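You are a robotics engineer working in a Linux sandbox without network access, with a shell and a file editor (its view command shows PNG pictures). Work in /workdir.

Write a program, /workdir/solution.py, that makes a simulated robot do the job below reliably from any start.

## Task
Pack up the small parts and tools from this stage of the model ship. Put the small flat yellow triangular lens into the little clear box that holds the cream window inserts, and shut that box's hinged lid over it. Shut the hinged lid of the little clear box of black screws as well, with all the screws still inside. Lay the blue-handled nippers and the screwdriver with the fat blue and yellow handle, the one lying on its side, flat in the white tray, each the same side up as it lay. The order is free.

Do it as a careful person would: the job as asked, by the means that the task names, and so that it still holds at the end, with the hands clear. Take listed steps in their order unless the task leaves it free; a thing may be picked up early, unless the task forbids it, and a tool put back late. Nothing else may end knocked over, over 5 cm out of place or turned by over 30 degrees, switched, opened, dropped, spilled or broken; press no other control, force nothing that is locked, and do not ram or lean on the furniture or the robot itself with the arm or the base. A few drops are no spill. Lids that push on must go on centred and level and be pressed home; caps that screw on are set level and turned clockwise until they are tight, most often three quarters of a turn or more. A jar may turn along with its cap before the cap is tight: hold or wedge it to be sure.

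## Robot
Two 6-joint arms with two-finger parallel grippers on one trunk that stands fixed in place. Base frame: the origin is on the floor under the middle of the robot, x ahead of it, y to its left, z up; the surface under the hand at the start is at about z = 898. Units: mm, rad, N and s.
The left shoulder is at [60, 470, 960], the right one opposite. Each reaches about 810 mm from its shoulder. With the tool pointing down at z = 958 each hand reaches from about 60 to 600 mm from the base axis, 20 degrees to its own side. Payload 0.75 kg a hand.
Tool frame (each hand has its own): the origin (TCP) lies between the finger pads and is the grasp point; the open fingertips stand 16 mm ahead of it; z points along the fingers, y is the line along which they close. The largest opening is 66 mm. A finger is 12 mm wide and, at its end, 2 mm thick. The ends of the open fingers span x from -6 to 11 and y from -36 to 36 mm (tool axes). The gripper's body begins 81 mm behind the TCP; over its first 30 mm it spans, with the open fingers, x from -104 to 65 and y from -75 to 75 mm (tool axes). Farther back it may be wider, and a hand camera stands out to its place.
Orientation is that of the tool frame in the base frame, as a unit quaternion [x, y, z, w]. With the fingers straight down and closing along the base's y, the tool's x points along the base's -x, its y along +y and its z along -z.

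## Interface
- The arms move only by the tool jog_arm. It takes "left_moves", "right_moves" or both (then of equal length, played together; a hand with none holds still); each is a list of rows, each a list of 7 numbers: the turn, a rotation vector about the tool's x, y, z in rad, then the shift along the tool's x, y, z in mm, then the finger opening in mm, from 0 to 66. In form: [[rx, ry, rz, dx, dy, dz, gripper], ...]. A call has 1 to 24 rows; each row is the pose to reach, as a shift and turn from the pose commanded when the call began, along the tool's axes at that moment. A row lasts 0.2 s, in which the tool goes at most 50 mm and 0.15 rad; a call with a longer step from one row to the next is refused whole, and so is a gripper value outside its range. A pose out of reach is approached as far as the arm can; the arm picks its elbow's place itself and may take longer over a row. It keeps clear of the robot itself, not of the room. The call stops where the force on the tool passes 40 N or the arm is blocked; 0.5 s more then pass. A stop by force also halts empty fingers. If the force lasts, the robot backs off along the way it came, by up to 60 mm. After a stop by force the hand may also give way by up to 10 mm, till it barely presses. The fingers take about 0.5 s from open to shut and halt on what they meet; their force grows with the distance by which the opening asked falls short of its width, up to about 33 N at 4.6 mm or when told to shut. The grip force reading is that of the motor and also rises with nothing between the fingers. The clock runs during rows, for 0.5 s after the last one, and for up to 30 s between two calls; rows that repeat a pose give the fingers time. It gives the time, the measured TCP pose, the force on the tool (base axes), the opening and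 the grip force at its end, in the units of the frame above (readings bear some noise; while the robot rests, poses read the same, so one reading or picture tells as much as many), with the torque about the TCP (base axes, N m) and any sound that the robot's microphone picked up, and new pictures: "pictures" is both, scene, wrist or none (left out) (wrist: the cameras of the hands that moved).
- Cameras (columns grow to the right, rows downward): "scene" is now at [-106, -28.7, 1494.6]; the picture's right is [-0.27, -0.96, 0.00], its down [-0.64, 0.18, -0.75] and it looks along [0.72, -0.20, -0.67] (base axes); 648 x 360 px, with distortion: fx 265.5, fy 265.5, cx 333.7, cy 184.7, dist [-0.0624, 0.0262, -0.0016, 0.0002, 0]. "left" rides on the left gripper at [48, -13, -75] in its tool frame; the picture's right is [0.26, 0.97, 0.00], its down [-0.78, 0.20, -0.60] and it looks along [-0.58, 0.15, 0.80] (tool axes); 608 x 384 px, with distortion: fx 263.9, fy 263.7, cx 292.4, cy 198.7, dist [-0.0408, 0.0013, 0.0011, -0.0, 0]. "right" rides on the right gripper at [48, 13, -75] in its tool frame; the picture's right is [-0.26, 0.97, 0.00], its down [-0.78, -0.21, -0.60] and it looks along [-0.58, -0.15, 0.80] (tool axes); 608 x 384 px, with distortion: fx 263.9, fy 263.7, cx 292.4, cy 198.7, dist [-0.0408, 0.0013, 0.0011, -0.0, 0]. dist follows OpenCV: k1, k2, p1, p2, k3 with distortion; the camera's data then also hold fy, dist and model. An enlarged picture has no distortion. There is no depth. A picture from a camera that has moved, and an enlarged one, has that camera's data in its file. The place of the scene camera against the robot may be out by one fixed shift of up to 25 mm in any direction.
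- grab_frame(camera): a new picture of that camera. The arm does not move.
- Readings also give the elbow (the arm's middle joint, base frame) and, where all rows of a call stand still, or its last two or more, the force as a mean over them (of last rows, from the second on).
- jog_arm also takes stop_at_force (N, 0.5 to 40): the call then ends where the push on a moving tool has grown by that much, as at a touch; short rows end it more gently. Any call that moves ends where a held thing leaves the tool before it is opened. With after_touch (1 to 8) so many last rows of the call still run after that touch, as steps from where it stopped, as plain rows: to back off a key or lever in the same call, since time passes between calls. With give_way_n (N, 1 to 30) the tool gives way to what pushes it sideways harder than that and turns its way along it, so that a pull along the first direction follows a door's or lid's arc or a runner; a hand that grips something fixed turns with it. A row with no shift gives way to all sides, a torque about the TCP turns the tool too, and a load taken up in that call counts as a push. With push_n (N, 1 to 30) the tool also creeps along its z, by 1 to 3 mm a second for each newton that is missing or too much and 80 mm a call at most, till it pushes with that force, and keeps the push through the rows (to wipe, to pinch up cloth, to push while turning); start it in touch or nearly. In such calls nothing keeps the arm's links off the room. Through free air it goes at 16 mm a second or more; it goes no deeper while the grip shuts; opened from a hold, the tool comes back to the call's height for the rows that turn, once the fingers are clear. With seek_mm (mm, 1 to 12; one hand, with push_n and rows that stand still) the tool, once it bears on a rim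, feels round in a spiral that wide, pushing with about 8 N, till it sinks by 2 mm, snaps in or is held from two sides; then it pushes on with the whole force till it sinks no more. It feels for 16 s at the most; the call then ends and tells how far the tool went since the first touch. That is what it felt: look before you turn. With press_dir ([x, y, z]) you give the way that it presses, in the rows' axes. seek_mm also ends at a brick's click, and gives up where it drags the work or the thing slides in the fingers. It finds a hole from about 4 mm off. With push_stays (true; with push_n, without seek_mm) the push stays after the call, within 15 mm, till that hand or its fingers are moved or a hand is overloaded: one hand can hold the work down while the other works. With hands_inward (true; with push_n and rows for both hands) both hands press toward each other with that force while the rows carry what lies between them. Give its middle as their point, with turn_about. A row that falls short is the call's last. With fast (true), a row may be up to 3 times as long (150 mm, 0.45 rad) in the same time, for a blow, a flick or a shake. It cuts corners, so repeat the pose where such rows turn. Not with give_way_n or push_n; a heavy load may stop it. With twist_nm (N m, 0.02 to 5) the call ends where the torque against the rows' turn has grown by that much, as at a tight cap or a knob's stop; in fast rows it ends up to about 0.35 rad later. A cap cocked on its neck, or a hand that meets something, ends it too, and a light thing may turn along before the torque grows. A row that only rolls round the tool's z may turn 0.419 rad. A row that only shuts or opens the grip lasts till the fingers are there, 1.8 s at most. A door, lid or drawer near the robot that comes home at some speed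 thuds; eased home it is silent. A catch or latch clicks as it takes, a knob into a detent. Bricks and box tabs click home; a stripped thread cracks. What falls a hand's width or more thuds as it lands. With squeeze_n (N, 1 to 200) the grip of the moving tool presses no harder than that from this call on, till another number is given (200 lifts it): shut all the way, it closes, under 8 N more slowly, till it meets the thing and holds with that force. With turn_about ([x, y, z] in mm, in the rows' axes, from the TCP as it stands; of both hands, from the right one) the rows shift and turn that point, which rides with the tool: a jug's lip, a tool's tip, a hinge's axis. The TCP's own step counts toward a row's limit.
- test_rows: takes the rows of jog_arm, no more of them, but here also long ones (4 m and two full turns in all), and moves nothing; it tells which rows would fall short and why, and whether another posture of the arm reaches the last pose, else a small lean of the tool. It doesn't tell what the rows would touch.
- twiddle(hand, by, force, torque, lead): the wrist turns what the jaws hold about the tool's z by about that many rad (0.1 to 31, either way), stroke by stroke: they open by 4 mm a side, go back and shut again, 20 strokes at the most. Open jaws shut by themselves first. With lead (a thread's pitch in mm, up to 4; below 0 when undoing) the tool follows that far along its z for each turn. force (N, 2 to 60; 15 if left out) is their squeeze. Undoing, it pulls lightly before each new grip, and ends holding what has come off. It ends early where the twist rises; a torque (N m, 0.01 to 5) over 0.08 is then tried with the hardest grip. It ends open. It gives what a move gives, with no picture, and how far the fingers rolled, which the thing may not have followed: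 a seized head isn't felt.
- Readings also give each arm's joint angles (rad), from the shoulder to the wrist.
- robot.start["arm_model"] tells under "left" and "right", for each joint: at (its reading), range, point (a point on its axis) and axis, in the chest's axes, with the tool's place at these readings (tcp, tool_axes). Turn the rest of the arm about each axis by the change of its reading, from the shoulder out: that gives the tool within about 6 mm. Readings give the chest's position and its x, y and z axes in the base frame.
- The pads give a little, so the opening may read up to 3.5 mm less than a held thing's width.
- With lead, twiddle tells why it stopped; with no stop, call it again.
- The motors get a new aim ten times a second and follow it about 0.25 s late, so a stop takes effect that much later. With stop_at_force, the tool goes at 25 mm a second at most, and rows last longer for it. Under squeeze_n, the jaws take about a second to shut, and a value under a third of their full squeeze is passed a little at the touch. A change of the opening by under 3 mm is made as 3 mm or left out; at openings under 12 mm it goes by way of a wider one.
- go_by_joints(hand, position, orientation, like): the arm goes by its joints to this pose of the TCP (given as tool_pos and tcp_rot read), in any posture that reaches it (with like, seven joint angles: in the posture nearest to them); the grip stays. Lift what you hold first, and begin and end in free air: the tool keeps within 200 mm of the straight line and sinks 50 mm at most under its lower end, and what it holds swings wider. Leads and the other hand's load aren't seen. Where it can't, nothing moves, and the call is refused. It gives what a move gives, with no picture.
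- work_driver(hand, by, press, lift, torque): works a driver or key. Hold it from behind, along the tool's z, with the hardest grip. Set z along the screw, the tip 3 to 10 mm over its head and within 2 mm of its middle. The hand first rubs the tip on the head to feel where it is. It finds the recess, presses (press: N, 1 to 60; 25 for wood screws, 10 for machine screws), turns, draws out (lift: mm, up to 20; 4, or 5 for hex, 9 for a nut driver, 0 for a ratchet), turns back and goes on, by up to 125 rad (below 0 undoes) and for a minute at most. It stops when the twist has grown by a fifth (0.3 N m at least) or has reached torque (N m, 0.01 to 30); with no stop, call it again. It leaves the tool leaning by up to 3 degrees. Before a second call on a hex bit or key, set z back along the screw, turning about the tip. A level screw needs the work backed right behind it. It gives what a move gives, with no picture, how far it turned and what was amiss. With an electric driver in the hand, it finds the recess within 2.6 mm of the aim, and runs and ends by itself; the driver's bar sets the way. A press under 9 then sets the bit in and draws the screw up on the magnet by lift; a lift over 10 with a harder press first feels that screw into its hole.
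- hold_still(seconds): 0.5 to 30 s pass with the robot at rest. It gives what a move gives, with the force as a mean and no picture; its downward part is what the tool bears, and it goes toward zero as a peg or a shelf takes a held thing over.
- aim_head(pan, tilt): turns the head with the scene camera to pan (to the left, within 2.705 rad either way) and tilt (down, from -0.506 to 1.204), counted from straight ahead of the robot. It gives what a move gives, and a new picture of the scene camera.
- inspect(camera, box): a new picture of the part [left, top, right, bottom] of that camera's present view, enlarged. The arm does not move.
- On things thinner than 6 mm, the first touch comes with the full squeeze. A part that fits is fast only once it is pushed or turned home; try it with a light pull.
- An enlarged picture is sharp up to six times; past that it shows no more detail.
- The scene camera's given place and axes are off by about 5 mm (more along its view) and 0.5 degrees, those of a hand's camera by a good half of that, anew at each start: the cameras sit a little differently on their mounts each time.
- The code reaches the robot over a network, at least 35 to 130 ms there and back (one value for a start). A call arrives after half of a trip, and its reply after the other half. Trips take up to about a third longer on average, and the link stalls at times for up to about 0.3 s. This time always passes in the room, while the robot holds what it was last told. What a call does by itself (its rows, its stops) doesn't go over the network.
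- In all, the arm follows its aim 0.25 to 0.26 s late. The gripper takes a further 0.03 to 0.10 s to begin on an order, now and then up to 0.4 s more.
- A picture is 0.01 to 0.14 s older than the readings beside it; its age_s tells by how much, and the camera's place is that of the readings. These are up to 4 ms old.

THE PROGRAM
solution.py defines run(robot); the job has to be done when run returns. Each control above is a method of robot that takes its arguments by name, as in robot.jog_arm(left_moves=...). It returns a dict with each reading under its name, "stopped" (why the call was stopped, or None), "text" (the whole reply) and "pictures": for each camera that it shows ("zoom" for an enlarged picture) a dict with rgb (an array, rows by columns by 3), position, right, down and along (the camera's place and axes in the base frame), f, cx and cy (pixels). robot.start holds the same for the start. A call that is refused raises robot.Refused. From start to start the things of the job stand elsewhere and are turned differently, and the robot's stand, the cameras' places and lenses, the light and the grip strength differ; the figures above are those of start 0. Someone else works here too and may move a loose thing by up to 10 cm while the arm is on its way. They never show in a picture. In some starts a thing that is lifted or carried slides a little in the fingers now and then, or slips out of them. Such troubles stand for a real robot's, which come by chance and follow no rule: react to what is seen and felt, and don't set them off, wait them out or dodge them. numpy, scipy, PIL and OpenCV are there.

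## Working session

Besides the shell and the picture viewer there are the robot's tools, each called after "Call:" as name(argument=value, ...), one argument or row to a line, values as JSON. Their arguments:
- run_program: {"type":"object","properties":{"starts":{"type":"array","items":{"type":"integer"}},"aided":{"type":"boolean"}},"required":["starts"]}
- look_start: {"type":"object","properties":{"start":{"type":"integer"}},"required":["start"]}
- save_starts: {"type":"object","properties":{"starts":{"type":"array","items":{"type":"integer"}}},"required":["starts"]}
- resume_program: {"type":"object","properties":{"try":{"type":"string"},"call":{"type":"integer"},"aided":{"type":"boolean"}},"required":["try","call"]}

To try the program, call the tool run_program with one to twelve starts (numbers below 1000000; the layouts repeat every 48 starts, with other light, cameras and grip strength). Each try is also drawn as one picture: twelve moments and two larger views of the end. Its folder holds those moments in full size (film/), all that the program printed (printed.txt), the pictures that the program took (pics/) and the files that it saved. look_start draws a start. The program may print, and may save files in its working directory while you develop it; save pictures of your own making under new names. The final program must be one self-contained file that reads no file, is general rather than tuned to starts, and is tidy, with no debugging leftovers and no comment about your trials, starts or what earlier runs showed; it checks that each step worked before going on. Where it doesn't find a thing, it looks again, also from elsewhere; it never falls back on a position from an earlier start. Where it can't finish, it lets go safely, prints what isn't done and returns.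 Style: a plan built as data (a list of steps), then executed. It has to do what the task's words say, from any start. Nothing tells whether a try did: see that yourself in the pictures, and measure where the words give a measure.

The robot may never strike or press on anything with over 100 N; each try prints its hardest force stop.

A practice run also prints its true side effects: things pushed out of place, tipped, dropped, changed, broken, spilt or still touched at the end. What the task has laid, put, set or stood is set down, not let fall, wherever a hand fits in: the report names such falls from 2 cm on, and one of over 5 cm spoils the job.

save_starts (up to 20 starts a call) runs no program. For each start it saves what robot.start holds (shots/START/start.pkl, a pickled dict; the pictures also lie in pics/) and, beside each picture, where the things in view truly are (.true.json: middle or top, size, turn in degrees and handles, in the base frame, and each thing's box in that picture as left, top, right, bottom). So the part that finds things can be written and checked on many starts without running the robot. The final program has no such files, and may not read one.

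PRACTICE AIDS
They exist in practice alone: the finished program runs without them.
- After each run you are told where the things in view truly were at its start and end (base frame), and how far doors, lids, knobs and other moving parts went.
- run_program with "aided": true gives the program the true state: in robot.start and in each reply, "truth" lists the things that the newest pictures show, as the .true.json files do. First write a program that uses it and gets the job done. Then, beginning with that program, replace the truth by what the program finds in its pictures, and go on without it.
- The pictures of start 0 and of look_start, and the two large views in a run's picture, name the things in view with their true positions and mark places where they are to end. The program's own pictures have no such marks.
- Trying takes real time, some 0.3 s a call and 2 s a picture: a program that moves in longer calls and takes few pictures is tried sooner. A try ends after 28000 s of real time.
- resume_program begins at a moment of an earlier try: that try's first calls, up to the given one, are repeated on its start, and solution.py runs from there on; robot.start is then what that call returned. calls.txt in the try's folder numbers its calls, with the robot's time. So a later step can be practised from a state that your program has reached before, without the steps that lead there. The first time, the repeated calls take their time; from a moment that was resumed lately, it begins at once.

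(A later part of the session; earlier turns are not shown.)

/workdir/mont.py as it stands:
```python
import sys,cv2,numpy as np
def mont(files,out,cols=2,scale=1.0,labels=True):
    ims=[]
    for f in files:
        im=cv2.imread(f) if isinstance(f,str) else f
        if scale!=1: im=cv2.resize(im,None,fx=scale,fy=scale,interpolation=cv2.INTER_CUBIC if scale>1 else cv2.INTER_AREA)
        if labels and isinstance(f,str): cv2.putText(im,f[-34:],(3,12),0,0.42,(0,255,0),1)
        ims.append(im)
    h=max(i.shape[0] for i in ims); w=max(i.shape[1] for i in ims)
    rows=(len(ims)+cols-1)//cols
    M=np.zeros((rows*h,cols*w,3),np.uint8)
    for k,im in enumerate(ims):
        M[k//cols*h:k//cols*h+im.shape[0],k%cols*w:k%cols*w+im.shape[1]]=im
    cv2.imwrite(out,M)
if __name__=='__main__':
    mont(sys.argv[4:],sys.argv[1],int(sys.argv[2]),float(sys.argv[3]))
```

View /workdir/v/a.png

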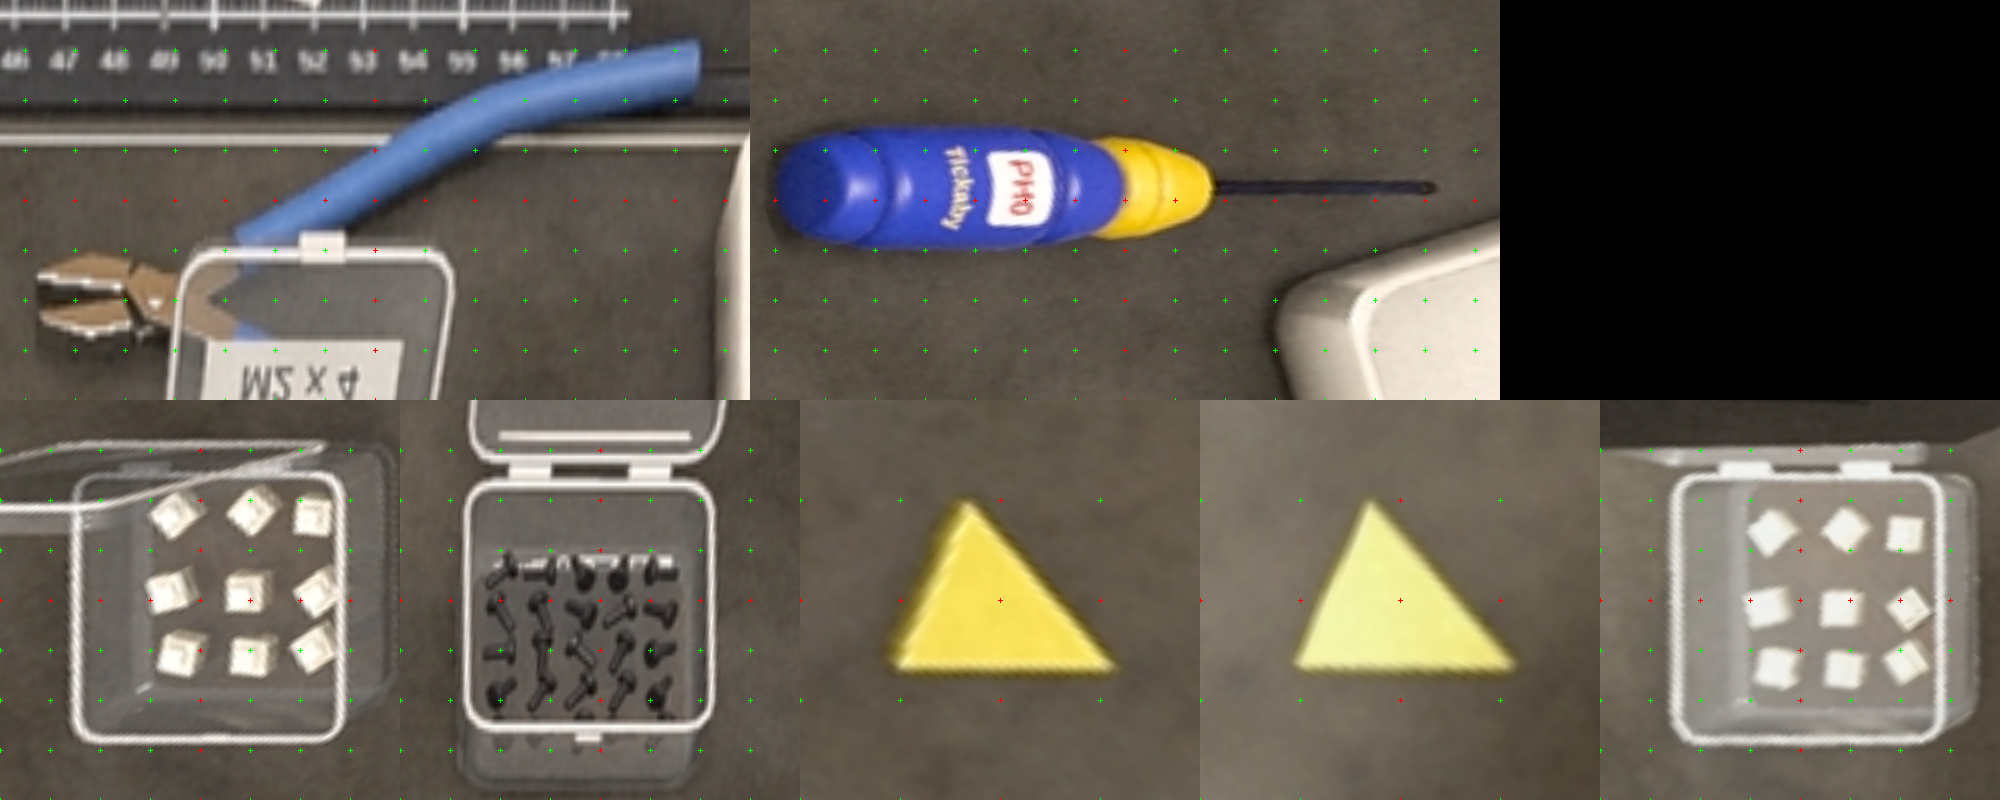

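```bash
cd /workdir && ls && wc -l src/*.py exp/*.py dev.py && cat src/a_geom.py src/b_map.py
```

```text
dev.py
exp
last.sh
mont.py
pics
runs
shots
solution.py
src
start0
summ.py
t1.py
t2.py
t3.py
t4.py
t5.py
t6.py
t7.py
t8.py
t9.py
v
  154 src/a_geom.py
  132 src/b_map.py
  200 src/c_arm.py
   61 src/d_cal.py
   31 exp/base.py
   28 exp/base2.py
   20 exp/cam.py
   21 exp/devwrap.py
   22 exp/e1.py
   23 exp/e2.py
   23 exp/e3.py
   20 exp/e4.py
   21 exp/e5.py
   36 exp/e6.py
   31 exp/kin.py
   27 exp/setup.py
   28 dev.py
  878 total
import copy
import itertools

import cv2
import numpy as np
from scipy import ndimage
from scipy.optimize import least_squares
from scipy.spatial.transform import Rotation

BENCH = 897.0                               # height of the bench top
UP = np.array([0.0, 0.0, 1.0])


# ---------------------------------------------------------------- geometry

def turn(vector):
    return Rotation.from_rotvec(vector).as_matrix()


def rotvec(matrix):
    return Rotation.from_matrix(matrix).as_rotvec()


def heading(angle):
    return np.array([np.cos(angle), np.sin(angle), 0.0])


def wrap(angle, period=2 * np.pi):
    return (angle + period / 2) % period - period / 2


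def at_height(xy, height):
    """The point over xy, so many mm above the bench."""
    return np.array([xy[0], xy[1], BENCH + height])


class Pose:
    """A frame: its origin p and its axes, the columns of R."""

    def __init__(self, p=(0, 0, 0), R=np.eye(3)):
        self.p, self.R = np.array(p, float), np.array(R, float)

    def __matmul__(self, other):
        return Pose(self.p + self.R @ other.p, self.R @ other.R)

    def __call__(self, points):
        return np.asarray(points, float) @ self.R.T + self.p

    def inv(self):
        return Pose(-self.R.T @ self.p, self.R.T)

    def shifted(self, by):
        return Pose(self.p + by, self.R)

    def nudged(self, step):
        """Shifted by step[:3] and turned about its origin by step[3:]."""
        return Pose(self.p + step[:3], turn(step[3:6]) @ self.R)

    def to(self, other):
        """The step that nudges this pose into the other."""
        return np.r_[other.p - self.p, rotvec(other.R @ self.R.T)]

    @property
    def yaw(self):
        return np.arctan2(self.R[1, 0], self.R[0, 0])


def lying(x, y, yaw):
    """The frame of a thing on the bench."""
    return Pose([x, y, BENCH], turn(UP * yaw))


class View:
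    """A picture with the camera that took it."""

    def __init__(self, picture):
        self.rgb = picture["rgb"]
        axes = np.array([picture[k] for k in ("right", "down", "along")], float).T
        self.pose = Pose(picture["position"], Rotation.from_matrix(axes).as_matrix())
        self.f = np.array([picture["f"], picture.get("fy", picture["f"])])
        self.centre = np.array([picture["cx"], picture["cy"]])
        self.dist = np.array(picture.get("dist", np.zeros(5)), float)
        self.size = np.array(self.rgb.shape[1::-1])
        self.clear = np.ones(self.rgb.shape[:2], np.uint8)      # 0 where the fingers are

    def posed(self, pose):
        view = copy.copy(self)
        view.pose = pose
        return view

    def project(self, points):
        c = (np.asarray(points, float) - self.pose.p) @ self.pose.R
        depth = np.maximum(c[..., 2], 1e-2)
        x, y = c[..., 0] / depth, c[..., 1] / depth
        k1, k2, p1, p2, k3 = self.dist
        r2 = np.minimum(x * x + y * y, 3.0)
        gain = 1 + r2 * (k1 + r2 * (k2 + r2 * k3))
        u = x * gain + 2 * p1 * x * y + p2 * (r2 + 2 * x * x)
        v = y * gain + 2 * p2 * x * y + p1 * (r2 + 2 * y * y)
        return np.clip(np.stack([u, v], -1) * self.f + self.centre, -2e4, 2e4)

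    def rays(self, pixels):
        """Directions of the pixels, in the camera's axes."""
        K = np.array([[self.f[0], 0, self.centre[0]], [0, self.f[1], self.centre[1]], [0, 0, 1]])
        xy = cv2.undistortPoints(np.asarray(pixels, float).reshape(-1, 1, 2), K, self.dist)[:, 0]
        return np.c_[xy, np.ones(len(xy))]

    def on_level(self, pixels, height=0.0):
        return hit(self.pose, self.rays(pixels), height)

    def sample(self, image, points):
        """The image's values at points in space; 0 outside the picture."""
        uv = self.project(points).astype(np.float32)
        flat = uv.reshape(1, -1, 2) if uv.ndim == 2 else uv
        out = cv2.remap(image, flat[..., 0], flat[..., 1], cv2.INTER_LINEAR)
        return out[0] if uv.ndim == 2 else out

    def sees(self, points):
        return self.sample(self.clear.astype(np.float32), points) > 0.99


def hit(pose, rays, height=0.0):
    """Where rays from a camera meet the level so high above the bench."""
    d = rays @ pose.R.T
    reach = (BENCH + height - pose.p[2]) / np.minimum(d[:, 2], -1e-3)
    return pose.p + d * reach[:, None]


class Grid:
    """A top view of the bench: rows run along x, columns along y."""

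    def __init__(self, low, high, step):
        self.low, self.step = np.array(low[:2], float), step
        self.shape = tuple(np.maximum((np.array(high[:2]) - self.low) / step, 2).astype(int))

    def points(self, height=0.0):
        rows, cols = np.indices(self.shape)
        return np.stack([self.low[0] + rows * self.step, self.low[1] + cols * self.step,
                         np.full(self.shape, BENCH + height)], -1)

    def xy(self, cells):
        return self.low + np.asarray(cells, float) * self.step

    def cells(self, xy):
        return (np.asarray(xy, float)[..., :2] - self.low) / self.step


def blur(image, sigma):
    return cv2.GaussianBlur(image, (0, 0), sigma)


def grow(mask, radius):
    disc = cv2.getStructuringElement(cv2.MORPH_ELLIPSE, (2 * radius + 1,) * 2)
    return cv2.dilate(mask.astype(np.uint8), disc) > 0


# ---------------------------------------------------------------- where a hand camera truly is
# The arms' readings are degrees off. The mottled bench top, mapped by the scene camera,
# tells the true pose of a hand camera in each picture.

AREA = ((130.0, -470.0), (690.0, 450.0))    # the part of the bench that is mapped


def bare_bench(view):
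    """The picture's log brightness, and where it shows nothing with edges or colour."""
    rgb = view.rgb.astype(np.float32)
    grey = np.log(rgb.mean(2) + 12)
    smooth = blur(grey, 1.3)
    slope = np.hypot(cv2.Sobel(smooth, -1, 1, 0), cv2.Sobel(smooth, -1, 0, 1)) / 8
    soft = blur(rgb, 1.5) + 12
    busy = (slope > 0.04) | (soft.max(2) > 1.6 * soft.min(2)) | (soft.min(2) > 205)
    plain = ~grow(busy, 2) & (view.clear > 0)
    plain[:2] = plain[-2:] = plain[:, :2] = plain[:, -2:] = False
    return grey, plain.astype(np.float32)


def mottle(grey, plain, fine, wide):
    """The pattern between two sizes (in cells), taken from the plain cells alone."""
    def mean(image, sigma):
        return blur(image * plain, sigma) / (blur(plain, sigma) + 1e-4)
    band = mean(grey, fine) - mean(grey, wide)
    return (np.tanh(band / (2 * np.sqrt(mean(band * band, 2 * wide)) + 0.004)) * plain).astype(np.float32)


def top_view(view, layers, grid):
    fine = Grid(grid.low - grid.step / 4, grid.xy(grid.shape) + grid.step / 8, grid.step / 2)
    both = view.sample(np.dstack([layers[0] * layers[1], layers[1]]), fine.points())
    both = cv2.resize(both[:2 * grid.shape[0], :2 * grid.shape[1]], grid.shape[::-1], interpolation=cv2.INTER_AREA)
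    return both[..., 0] / (both[..., 1] + 1e-4), (both[..., 1] > 0.9).astype(np.float32)


class BenchMap:
    SCALES = {2.0: (1.0, 5.0), 1.0: (0.9, 5.0)}     # cell size: the band of the pattern

    def __init__(self, views):
        self.patterns = {}
        layers = [bare_bench(view) for view in views]
        for step, band in self.SCALES.items():
            grid = Grid(*AREA, step)
            total, count = np.zeros(grid.shape, np.float32), np.zeros(grid.shape, np.float32)
            for view, layer in zip(views, layers):
                grey, plain = top_view(view, layer, grid)
                total += mottle(grey, plain, *band)
                count += plain
            self.patterns[step] = total / np.maximum(count, 1)

    def matches(self, view, layers, step, half, search):
        """Rays of the view, and the points of the bench that patches about them show."""
        w, h = view.size
        rim = [(u, v) for u in np.linspace(0, w, 9) for v in np.linspace(0, h, 7)]
        far = 2.2 * (view.pose.p[2] - BENCH)
        seen = np.clip(view.on_level(rim)[:, :2], view.pose.p[:2] - far, view.pose.p[:2] + far)
        whole = Grid(*AREA, step)
        first, last = (np.clip(whole.cells(c), 0, whole.shape).astype(int) for c in (seen.min(0), seen.max(0)))
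        if min(last - first) < 2 * half + 2:
            return np.zeros((0, 3)), np.zeros((0, 3))
        grid = Grid(whole.xy(first), whole.xy(last), step)
        grey, plain = top_view(view, layers, grid)
        pattern = mottle(grey, plain, *self.SCALES[step])
        known = np.pad(self.patterns[step], search)
        stride = max(half // 2, int(np.sqrt(plain.sum() / 400)))
        places, shifts = [], []
        for i, j in itertools.product(*(range(0, n - 2 * half, stride) for n in grid.shape)):
            cut = np.s_[i:i + 2 * half + 1, j:j + 2 * half + 1]
            if plain[cut].mean() < 0.55:
                continue
            a, b = first + (i, j)
            window = known[a:a + 2 * (half + search) + 1, b:b + 2 * (half + search) + 1]
            score = cv2.matchTemplate(window, pattern[cut], cv2.TM_CCORR)
            power = cv2.matchTemplate(window * window, plain[cut], cv2.TM_CCORR)
            score /= np.sqrt((np.maximum(power, 0) + 0.02 * plain[cut].sum()) * (pattern[cut] ** 2).sum() + 1e-6)
            r, c = np.unravel_index(score.argmax(), score.shape)
            if score[r, c] < 0.38 or not (0 < r < 2 * search and 0 < c < 2 * search):
                continue
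            peak = [(lo - hi) / (2 * (lo + hi - 2 * top) - 1e-9)
                    for lo, top, hi in (score[r - 1:r + 2, c], score[r, c - 1:c + 2])]
            places.append(np.array([i, j]) + ndimage.center_of_mass(plain[cut]))
            shifts.append(np.array([r, c]) + peak - search)
        if not places:
            return np.zeros((0, 3)), np.zeros((0, 3))
        level = np.full(len(places), BENCH)
        rays = (np.c_[grid.xy(places), level] - view.pose.p) @ view.pose.R
        return rays / rays[:, 2:], np.c_[grid.xy(np.add(places, shifts)), level]

    def locate(self, view, doubt):
        """The view's true pose, the matches that bear it out and the covariance of the pose;
        None if it doesn't show enough of the bench. doubt: how far off it may be (mm, rad)."""
        layers, prior = bare_bench(view), view.pose
        spread = doubt[0] + doubt[1] * 1.5 * (prior.p[2] - BENCH)
        passes = [(2.0, 11, int(spread + 4), 3.0), (1.0, 12, 7, 1.0), (1.0, 10, 3, 0.5), (1.0, 10, 2, 0.4)]
        weights = 1 / np.repeat([doubt[0] + 80 * doubt[1], doubt[1]], 3)
        pose = prior
        for number, (step, half, search, slack) in enumerate(passes):
            rays, points = self.matches(view.posed(pose), layers, step, half, search)
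            if number == 0:
                keep = consensus(hit(pose, rays)[:, :2], points[:, :2], slack + 25 * doubt[1])
                if keep.sum() < 5:
                    continue
                rays, points = rays[keep], points[keep]
            if len(rays) < 5:
                return None

            def misfit(x):
                gaps = (hit(prior.nudged(x), rays) - points)[:, :2] / slack
                return np.r_[gaps.ravel(), x * weights]
            fit = least_squares(misfit, prior.to(pose), loss="cauchy", x_scale=1 / weights, max_nfev=25)
            pose = prior.nudged(fit.x)
        good = np.linalg.norm(hit(pose, rays) - points, axis=1) < 0.8
        if good.sum() < 12 or good.mean() < 0.55:
            return None
        return pose, rays[good], points[good], np.linalg.inv(fit.jac.T @ fit.jac)


def consensus(source, target, slack):
    """The largest set of matches that one modest affine map explains."""
    if len(source) < 5:
        return np.zeros(len(source), bool)
    picks = np.random.default_rng(0).integers(len(source), size=(3000, 3))
    rows = np.c_[source - source.mean(0), np.ones(len(source))]
    picks = picks[np.abs(np.linalg.det(rows[picks])) > 200]
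    maps = np.linalg.solve(rows[picks], (target - source)[picks])
    maps = maps[np.abs(maps[:, :2]).max((1, 2)) < 0.3]
    if not len(maps):
        return np.zeros(len(source), bool)
    agree = np.linalg.norm(rows @ maps - (target - source), axis=2) < slack
    return agree[agree.sum(1).argmax()]
```

```bash
cd /workdir && cat src/c_arm.py src/d_cal.py
```

```text
# ---------------------------------------------------------------- the arms

class Trouble(Exception):
    """A step did not go as it should."""


def tool_axes(closing, lean=0.0, roll=0.0):
    """Fingers down, closing along the heading; leaning them moves their tips away from the camera's side."""
    return turn(UP * (closing - np.pi / 2)) @ turn([roll, 0, 0]) @ turn([0, np.pi - lean, 0])


def about(axis, angle):
    c, s = np.cos(angle), np.sin(angle)
    return np.array([[c, 0, s], [0, 1, 0], [-s, 0, c]] if axis == "y" else [[c, -s, 0], [s, c, 0], [0, 0, 1]])


class Arm:
    """Joints: turn, shoulder (from upright), elbow (from straight), forearm roll, wrist, spin.
    Its errors are joint offsets (6), sag (3), a shift of its foot (3) and the camera's seat (6)."""

    LIMITS = np.array([[-2.9, 2.9], [-1.0, 1.39], [0.28, 2.8], [-1.5, 1.5], [0.35, 2.12], [-2.9, 2.9]])
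    DOUBT = np.r_[0.04, 0.01, 0.01, 0.08, 0.05, 0.06, [0.006] * 3, 10, 10, 4, [2.5] * 3, [0.004] * 3]
    DRIFT = np.r_[[0.0004] * 6, [0] * 3, [0.15] * 3, [0] * 6]

    def __init__(self, robot, name):
        self.robot, self.name, self.side = robot, name, 1 if name == "left" else -1
        model = robot.start["arm_model"][name]
        joints = np.array([model["point"][i] for i in (1, 3, 5)] + [model["tcp"]])
        self.shoulder = joints[0] + robot.start["chest position"]
        self.links = np.linalg.norm(np.diff(joints, axis=0), axis=1)
        self.errors, self.cov = np.zeros(18), np.diag(self.DOUBT ** 2)
        self.opening = 66.0
        self.read(robot.start)
        self.mount = self.forward(self.q).inv() @ View(robot.start["pictures"][name]).pose
        self.command = self.q
        self.going = np.zeros(6)

    # -- kinematics

    def forward(self, q):
        base = about("z", q[0])
        upper, fore = base @ about("y", q[1]), base @ about("y", q[1] + q[2])
        hand = fore @ about("z", q[3]) @ about("y", q[4]) @ about("z", q[5])
        return Pose(self.shoulder + self.links @ [upper[:, 2], fore[:, 2], hand[:, 2]], hand)

    def inverse(self, pose):
        upper, fore, hand = self.links
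        x, y, z = pose.p - hand * pose.R[:, 2] - self.shoulder
        out, bearing = np.hypot(x, y), np.arctan2(y, x)
        elbow = np.arccos(np.clip((out ** 2 + z ** 2 - upper ** 2 - fore ** 2) / (2 * upper * fore), -1, 1))
        shoulder = np.arctan2(out, z) - np.arctan2(fore * np.sin(elbow), upper + fore * np.cos(elbow))
        W = (about("z", bearing) @ about("y", shoulder + elbow)).T @ pose.R
        return np.array([bearing, shoulder, elbow, np.arctan2(W[1, 2], W[0, 2]),
                         np.arccos(np.clip(W[2, 2], -1, 1)), np.arctan2(W[2, 1], -W[2, 0])])

    @staticmethod
    def offsets(q, errors):
        lever = np.sin([q[1], q[1] + q[2], q[1] + q[2] + q[4]])
        sag = errors[6:9] * [lever @ [0.55, 0.35, 0.1], lever @ [0, 0.75, 0.25], lever[2]]
        return errors[:6] + [0, sag[0], sag[1], 0, sag[2], 0]

    def tool_at(self, q, errors=None):
        errors = self.errors if errors is None else errors
        return self.forward(q + self.offsets(q, errors)).shifted(errors[9:12])

    def camera_at(self, q, errors=None):
        errors = self.errors if errors is None else errors
        return self.tool_at(q, errors) @ self.mount.nudged(errors[12:])

    def joints_for(self, pose):
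        """The readings at which the tool truly has this pose."""
        q = self.inverse(pose.shifted(-self.errors[9:12]))
        return q - self.offsets(q - self.errors[:6], self.errors)

    def reaches(self, pose, margin=0.0):
        q = self.joints_for(pose)
        return bool(np.all(q > self.LIMITS[:, 0] + margin) and np.all(q < self.LIMITS[:, 1] - margin))

    @property
    def tool(self):
        return self.tool_at(self.q)

    # -- readings

    def read(self, reply):
        self.reply = reply
        axes = Rotation.from_quat(reply[self.name + "_tcp_rot"]).as_matrix()
        self.q = self.inverse(Pose(reply[self.name + "_tool_pos"], axes))
        self.width = reply[self.name + "_gripper_width"]
        self.force = np.array(reply[self.name + "_force"])

    def learn(self, camera, cov):
        """Kalman update of the errors from one true pose of the camera."""
        self.cov = self.cov + np.diag(self.DRIFT ** 2)
        guess = self.camera_at(self.q)
        H = np.array([guess.to(self.camera_at(self.q, self.errors + d)) / 1e-4 for d in 1e-4 * np.eye(18)]).T
        S = H @ self.cov @ H.T + 9 * cov + np.diag([0.1] * 3 + [0.0007] * 3) ** 2
        gain = self.cov @ H.T @ np.linalg.inv(S)
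        self.errors = self.errors + gain @ guess.to(camera)
        self.cov = (np.eye(18) - gain @ H) @ self.cov

    # -- motion

    def send(self, commands, **options):
        """Plays joint commands, one a row; tells why it was stopped, if it was."""
        for first in range(0, len(commands), 20):
            part, back = commands[first:first + 20], self.forward(self.command).inv()
            steps = [back @ self.forward(q) for q in part]
            rows = [[*map(float, rotvec(s.R)), *map(float, s.p), float(self.opening)] for s in steps]
            self.read(self.robot.jog_arm(**{self.name + "_moves": rows}, **options))
            self.command = part[-1]
            if self.reply["stopped"]:
                self.command, self.going = self.q, np.zeros(6)
                return self.reply["stopped"]
        return None

    @staticmethod
    def lag(q, going):
        """How far each joint stays behind its command, by weight and friction, going that way."""
        load = np.sin([q[1], q[1] + q[2], q[1] + q[2] + q[4]]) @ [0.55, 0.35, 0.1]
        weight = np.array([0, -0.004 - 0.028 * load, -0.007, 0, 0, 0])
        friction = np.array([0.003, 0.008 + 0.017 * load, 0.008, 0.003, 0.0045, 0.0035])
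        return weight + going * friction

    def follow(self, poses, speed=150.0, **options):
        """Moves the tool through the poses along straight lines, leading each joint by its friction."""
        track, last = [], self.q
        for pose in poses:
            start, goal = self.tool_at(last), self.joints_for(pose)
            if not self.reaches(pose, -0.12):
                raise Trouble(f"the {self.name} arm doesn't reach {np.round(pose.p)}")
            swing = np.abs(goal - last) @ [1, 0, 0, 1, 0, 1] + abs((goal - last) @ [0, 1, 1, 0, 1, 0])
            count = int(np.ceil(max(np.linalg.norm(pose.p - start.p) / min(0.2 * speed, 32), swing / 0.1, 1)))
            for t in np.arange(1, count + 1) / count:
                between = self.tool_at(last + t * (goal - last))
                q = self.joints_for(Pose(start.p + t * (pose.p - start.p), between.R))
                track.append(q if q[2] > 0.2 else last + t * (goal - last))
            last = goal
        commands, at = [], self.q
        for q in track:
            moves = np.abs(q - at) > 0.0007
            self.going = np.where(moves, np.sign(q - at), self.going)
            at = np.where(moves, q, at)
            commands.append(q + self.lag(q, self.going))
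        return self.send(self.spaced(commands), **options)

    def spaced(self, commands):
        """The commands, with more between them where a step is too long for one row."""
        rows, last = [], self.command
        for q in commands:
            step = self.forward(last).to(self.forward(q))
            count = int(max(np.linalg.norm(step[:3]) / 42, np.linalg.norm(step[3:]) / 0.125)) + 1
            rows += [last + (q - last) * (k + 1) / count for k in range(count)]
            last = q
        return rows

    def go(self, poses, speed=150.0, within=None):
        """Follows the poses through free air, then trims the joints till the tool is so near the last."""
        stopped = self.follow(poses, speed)
        for attempt in range(7):
            off = self.tool.to(poses[-1])
            if stopped or np.linalg.norm(off[:3]) > 20:
                raise Trouble(f"the {self.name} hand was held up: {stopped or 'it stayed short'}")
            if within is None or np.linalg.norm(off * [1, 1, 0.7, 40, 40, 40]) < within * (1 + attempt / 8):
                return
            miss = self.joints_for(poses[-1]) - self.q
            going = np.sign(miss) * (np.abs(miss) > [0.0007, 0.001, 0.0013, 0.002, 0.002, 0.006])
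            command = np.where(going * self.going > 0, self.command + miss,
                               self.q + miss * np.abs(going) + 0.95 * self.lag(self.q, going))
            self.going = going
            stopped = self.send(self.spaced([command]))

    def rest(self, **options):
        """Lets the joints stand where they are, with no pull on them."""
        self.going = np.zeros(6)
        self.send(self.spaced([self.q + self.lag(self.q, self.going)]), **options)

    def grip(self, opening, **options):
        self.opening = opening
        self.send([self.command] * 3, **options)

    def jump(self, pose):
        """Goes by the joints, through free air; afterwards the command is known exactly."""
        q = self.joints_for(pose)
        goal = self.forward(q)
        self.read(self.robot.go_by_joints(hand=self.name, position=goal.p.tolist(),
                                          orientation=Rotation.from_matrix(goal.R).as_quat().tolist()))
        self.command, self.going = q, np.zeros(6)

    def view(self, box=None):
        """A picture of the hand's camera, or an enlarged part of it, posed as the arm's model has it."""
        if box is None:
            self.rest()
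            self.send([self.command], pictures="wrist")
            view = View(self.reply["pictures"][self.name])
        else:
            view = View(self.robot.inspect(camera=self.name, box=box)["pictures"]["zoom"])
        return view.posed(self.camera_at(self.q))


# ---------------------------------------------------------------- calibration

def parked(arm):
    return Pose([210, 430 * arm.side, 1110], tool_axes(np.pi / 2))


def scene_tiles(robot):
    """Enlarged pictures of the scene camera that cover the near part of the bench."""
    whole = View(robot.aim_head(pan=0.0, tilt=0.85)["pictures"]["scene"])
    size = whole.size * whole.f[0] / 1250
    tiles = []
    for x, ys in ((555, (270, 0, -270)), (400, (330, 110, -110, -330)), (260, (230, 0, -230))):
        for y in ys:
            middle = whole.project(at_height((x, y), 0))
            box = np.clip(np.r_[middle - size / 2, middle + size / 2], 0, np.tile(whole.size, 2))
            tiles.append(View(robot.inspect(camera="scene", box=[int(b) for b in box])["pictures"]["zoom"]))
    return whole, tiles


def sight_bench(arm, bench):
    """Takes the hand over the bench in several postures and locates its camera in each."""
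    s, sightings = arm.side, []
    for x, y, z, closing, lean, roll in ((370, 240, 1060, 0, 0, 0), (340, 310, 1025, 1.1, 0, 0),
                                         (400, 190, 1025, -1.3, 0, 0.15), (390, 60, 1030, -0.7, 0.45, 0),
                                         (330, 20, 1020, 0.3, 0, -0.2), (440, 110, 1020, -0.2, 0.1, 0),
                                         (300, 150, 1020, -2.2, 0.1, 0), (380, 270, 1020, 0, 0.3, 0.2)):
        arm.go([Pose([x, y * s, z], tool_axes(np.pi / 2 + s * closing, lean, roll * s))], speed=200)
        view = arm.view()
        found = bench.locate(view, (10, 0.04) if sightings else (20, 0.1))
        if found:
            arm.learn(found[0], found[3] + np.diag([1.0] * 3 + [0.002] * 3) ** 2 / 9)
            sightings.append((arm.q, found[1], found[2]))
    if len(sightings) < 3:
        raise Trouble(f"the {arm.name} hand's camera doesn't recognise the bench")
    return sightings


def calibrate(arms, sightings, scene):
    """Fits the errors of both arms and of the scene camera to all sightings; gives that camera's true pose."""
    data = []
    for number, arm in enumerate(arms):
        for q, rays, points in sightings[number]:
            pick = np.linspace(0, len(rays) - 1, 40).astype(int)
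            data.append((number, q, rays[pick], (points[pick] - scene.p) @ scene.R))
    doubt = np.r_[Arm.DOUBT, Arm.DOUBT, [15.0] * 3, [0.007] * 3]

    def misfit(x):
        errors = x * doubt
        eye = scene.nudged(errors[36:])
        gaps = [hit(arms[n].camera_at(q, errors[18 * n:18 * n + 18]), rays) - hit(eye, seen)
                for n, q, rays, seen in data]
        return np.r_[np.concatenate(gaps)[:, :2].ravel() / 0.8, x / 3]
    fit = least_squares(misfit, np.r_[arms[0].errors, arms[1].errors, np.zeros(6)] / doubt,
                        loss="soft_l1", max_nfev=15)
    for number, arm in enumerate(arms):
        own = np.s_[18 * number:18 * number + 18]
        arm.errors = fit.x[own] * Arm.DOUBT
        arm.cov = 4 * np.linalg.inv(fit.jac[:, own].T @ fit.jac[:, own]) * np.outer(Arm.DOUBT, Arm.DOUBT)
    return scene.nudged(fit.x[36:] * doubt[36:])
```

```bash
cd /workdir && cat dev.py exp/setup.py exp/devwrap.py last.sh mont.py; ls runs shots | head -80
```

```text
import glob,pickle,sys,time,json,os
for f in sorted(glob.glob('/workdir/src/*.py')): exec(compile(open(f).read(),f,'exec'))
from mont import mont
np.set_printoptions(precision=2,suppress=True,linewidth=190)
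def load(run): return pickle.load(open(f'/workdir/runs/{run}/log.pkl','rb'))
def tool_of(r,h): return Pose(r[h+'_tool_pos'],Rotation.from_quat(r[h+'_tcp_rot']).as_matrix())
def as_view(k):
    v=View(dict(rgb=k['rgb'],position=k['p'],right=k['R'][:,0],down=k['R'][:,1],along=k['R'][:,2],f=k['f'][0],fy=k['f'][1],cx=k['c'][0],cy=k['c'][1],dist=k['dist']))
    v.tool=Pose(k['tp'],k['tR']); v.w=k['w']; v.tag=k['tag']; v.h=k['h']; v.errors=k.get('errors'); return v
def views(run): return [as_view(k) for n,k,r in load(run) if n=='view']
def bgr(v,gamma=1.0): return np.ascontiguousarray((255*(v.rgb[...,::-1]/255.)**gamma).astype(np.uint8))
def draw(im,v,pts,col=(0,255,0),closed=True,sc=1):
    uv=(v.project(pts)+.5)*sc-.5
    cv2.polylines(im,[np.round(uv*16).astype(np.int32)],closed,col,1,cv2.LINE_AA,4)
def dots(im,v,pts,col=(0,0,255),sc=1,r=1.5):
    for u in (v.project(pts).reshape(-1,2)+.5)*sc-.5: cv2.circle(im,tuple(np.round(u*16).astype(int)),int(r*16),col,-1,cv2.LINE_AA,4)
def tiles_of(run):
    L=load(run); c=[k for n,k,r in L if n=='cal'][0]; fix=Pose(*c['fix'])
    T=[View(r['pictures']['zoom']) for n,k,r in L if n=='inspect' and k['camera']=='scene'][:10]
    return [t.posed(fix@t.pose) for t in T]
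def ortho(v,P,half,z,step=0.2,gamma=0.8,tick=10):
    xs=np.arange(-half[0],half[0],step); ys=np.arange(half[1],-half[1],-step)
    X,Y=np.meshgrid(xs,ys); im=v.sample(bgr(v,gamma),P(np.stack([X,Y,np.full_like(X,z)],-1)))
    for x in range(-int(half[0]//tick)*tick,int(half[0]),tick):
        for y in range(-int(half[1]//tick)*tick,int(half[1]),tick):
            cv2.drawMarker(im,(int(round((x+half[0])/step)),int(round((half[1]-y)/step))),(0,0,255) if x==0 or y==0 else (0,255,0),cv2.MARKER_CROSS,5)
    return im
def best_tile(T,p): return min(T,key=lambda t:np.abs((t.project(p)-t.size/2)/t.size).max())
def setup(robot):
    arms=[Arm(robot,n) for n in('left','right')]
    for a in arms: a.jump(parked(a))
    whole,tiles=scene_tiles(robot); bench=BenchMap(tiles); S=[]
    for a in arms:
        a.jump(Pose([330,300*a.side,1080],tool_axes(np.pi/2)))
        S.append(sight_bench(a,bench)); a.go([parked(a)],speed=200)
    eye=calibrate(arms,S,tiles[0].pose)
    fix=eye@tiles[0].pose.inv()
    tiles=[t.posed(fix@t.pose) for t in tiles]; bench=BenchMap(tiles)
    dbg('scene',whole.pose.to(eye)[:3],np.degrees(whole.pose.to(eye)[3:]),[len(s) for s in S])
    for a in arms: dbg(a.name,np.degrees(a.errors[:9]),a.errors[9:15],np.degrees(a.errors[15:]))
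    _LOG.append(('cal',dict(errors=[a.errors for a in arms],fix=(fix.p,fix.R)),{}))
    return arms,bench,tiles,fix
def look(a,bench,tag=''):
    v=a.view(); f=bench.locate(v,(3,0.01))
    if f:
        d=v.pose.to(f[0]); t0=a.tool; a.learn(f[0],f[3]); dbg(tag,'innov',d[:3],np.degrees(d[3:]),'tool',t0.to(a.tool)[:3],len(f[1]))
    else: dbg(tag,'nofix')
    v=v.posed(a.camera_at(a.q)); keep(a,v,tag); return v
def keep(a,v,tag):
    T=a.tool
    _LOG.append(('view',dict(tag=tag,h=a.name,rgb=v.rgb,f=v.f,c=v.centre,dist=v.dist,p=v.pose.p,R=v.pose.R,tp=T.p,tR=T.R,w=a.width,errors=a.errors),{}))
def truth(robot,name):
    for n,k,r in _LOG[::-1]:
        for t in r.get('truth',[]):
            if t['name']==name and 'centre' in t: return t


# ---- development only
import pickle as _pk, builtins as _bi, traceback as _tb
_LOG=[]; _OUT=open('out.txt','w')
def dbg(*a):
    _bi.print(*a,file=_OUT); _OUT.flush()
class _Spy:
    def __init__(s,robot):
        s._r=robot; s.start=robot.start; s.Refused=robot.Refused; s.n=0; _LOG.append(('start',{},dict(robot.start)))
    def __getattr__(s,name):
        f=getattr(s._r,name)
        def g(**k):
            r=f(**k); s.n+=1; _LOG.append((name,k,r)); return r
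        return g
_run=run
def run(robot):
    np.set_printoptions(precision=2,suppress=True,linewidth=190)
    try: _run(_Spy(robot))
    except Exception: dbg(_tb.format_exc()); print(_tb.format_exc()[-600:])
    finally: _pk.dump(_LOG,open('log.pkl','wb'))
ls -d /workdir/runs/$(ls /workdir/runs | tail -1 | cut -c1-3)_*
import sys,cv2,numpy as np
def mont(files,out,cols=2,scale=1.0,labels=True):
    ims=[]
    for f in files:
        im=cv2.imread(f) if isinstance(f,str) else f
        if scale!=1: im=cv2.resize(im,None,fx=scale,fy=scale,interpolation=cv2.INTER_CUBIC if scale>1 else cv2.INTER_AREA)
        if labels and isinstance(f,str): cv2.putText(im,f[-34:],(3,12),0,0.42,(0,255,0),1)
        ims.append(im)
    h=max(i.shape[0] for i in ims); w=max(i.shape[1] for i in ims)
    rows=(len(ims)+cols-1)//cols
    M=np.zeros((rows*h,cols*w,3),np.uint8)
    for k,im in enumerate(ims):
        M[k//cols*h:k//cols*h+im.shape[0],k%cols*w:k%cols*w+im.shape[1]]=im
    cv2.imwrite(out,M)
if __name__=='__main__':
    mont(sys.argv[4:],sys.argv[1],int(sys.argv[2]),float(sys.argv[3]))
runs:
003_start1
004_start0
005_start0
006_start0
006_start1
006_start12
006_start3
007_start1
008_start1
008_start3
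009_start0

shots:
0
1
10
11
12
13
14
15
16
17
18
19
2
20
21
22
23
24
25
26
27
28
29
3
30
31
32
33
34
35
4
5
6
7
8
9
```

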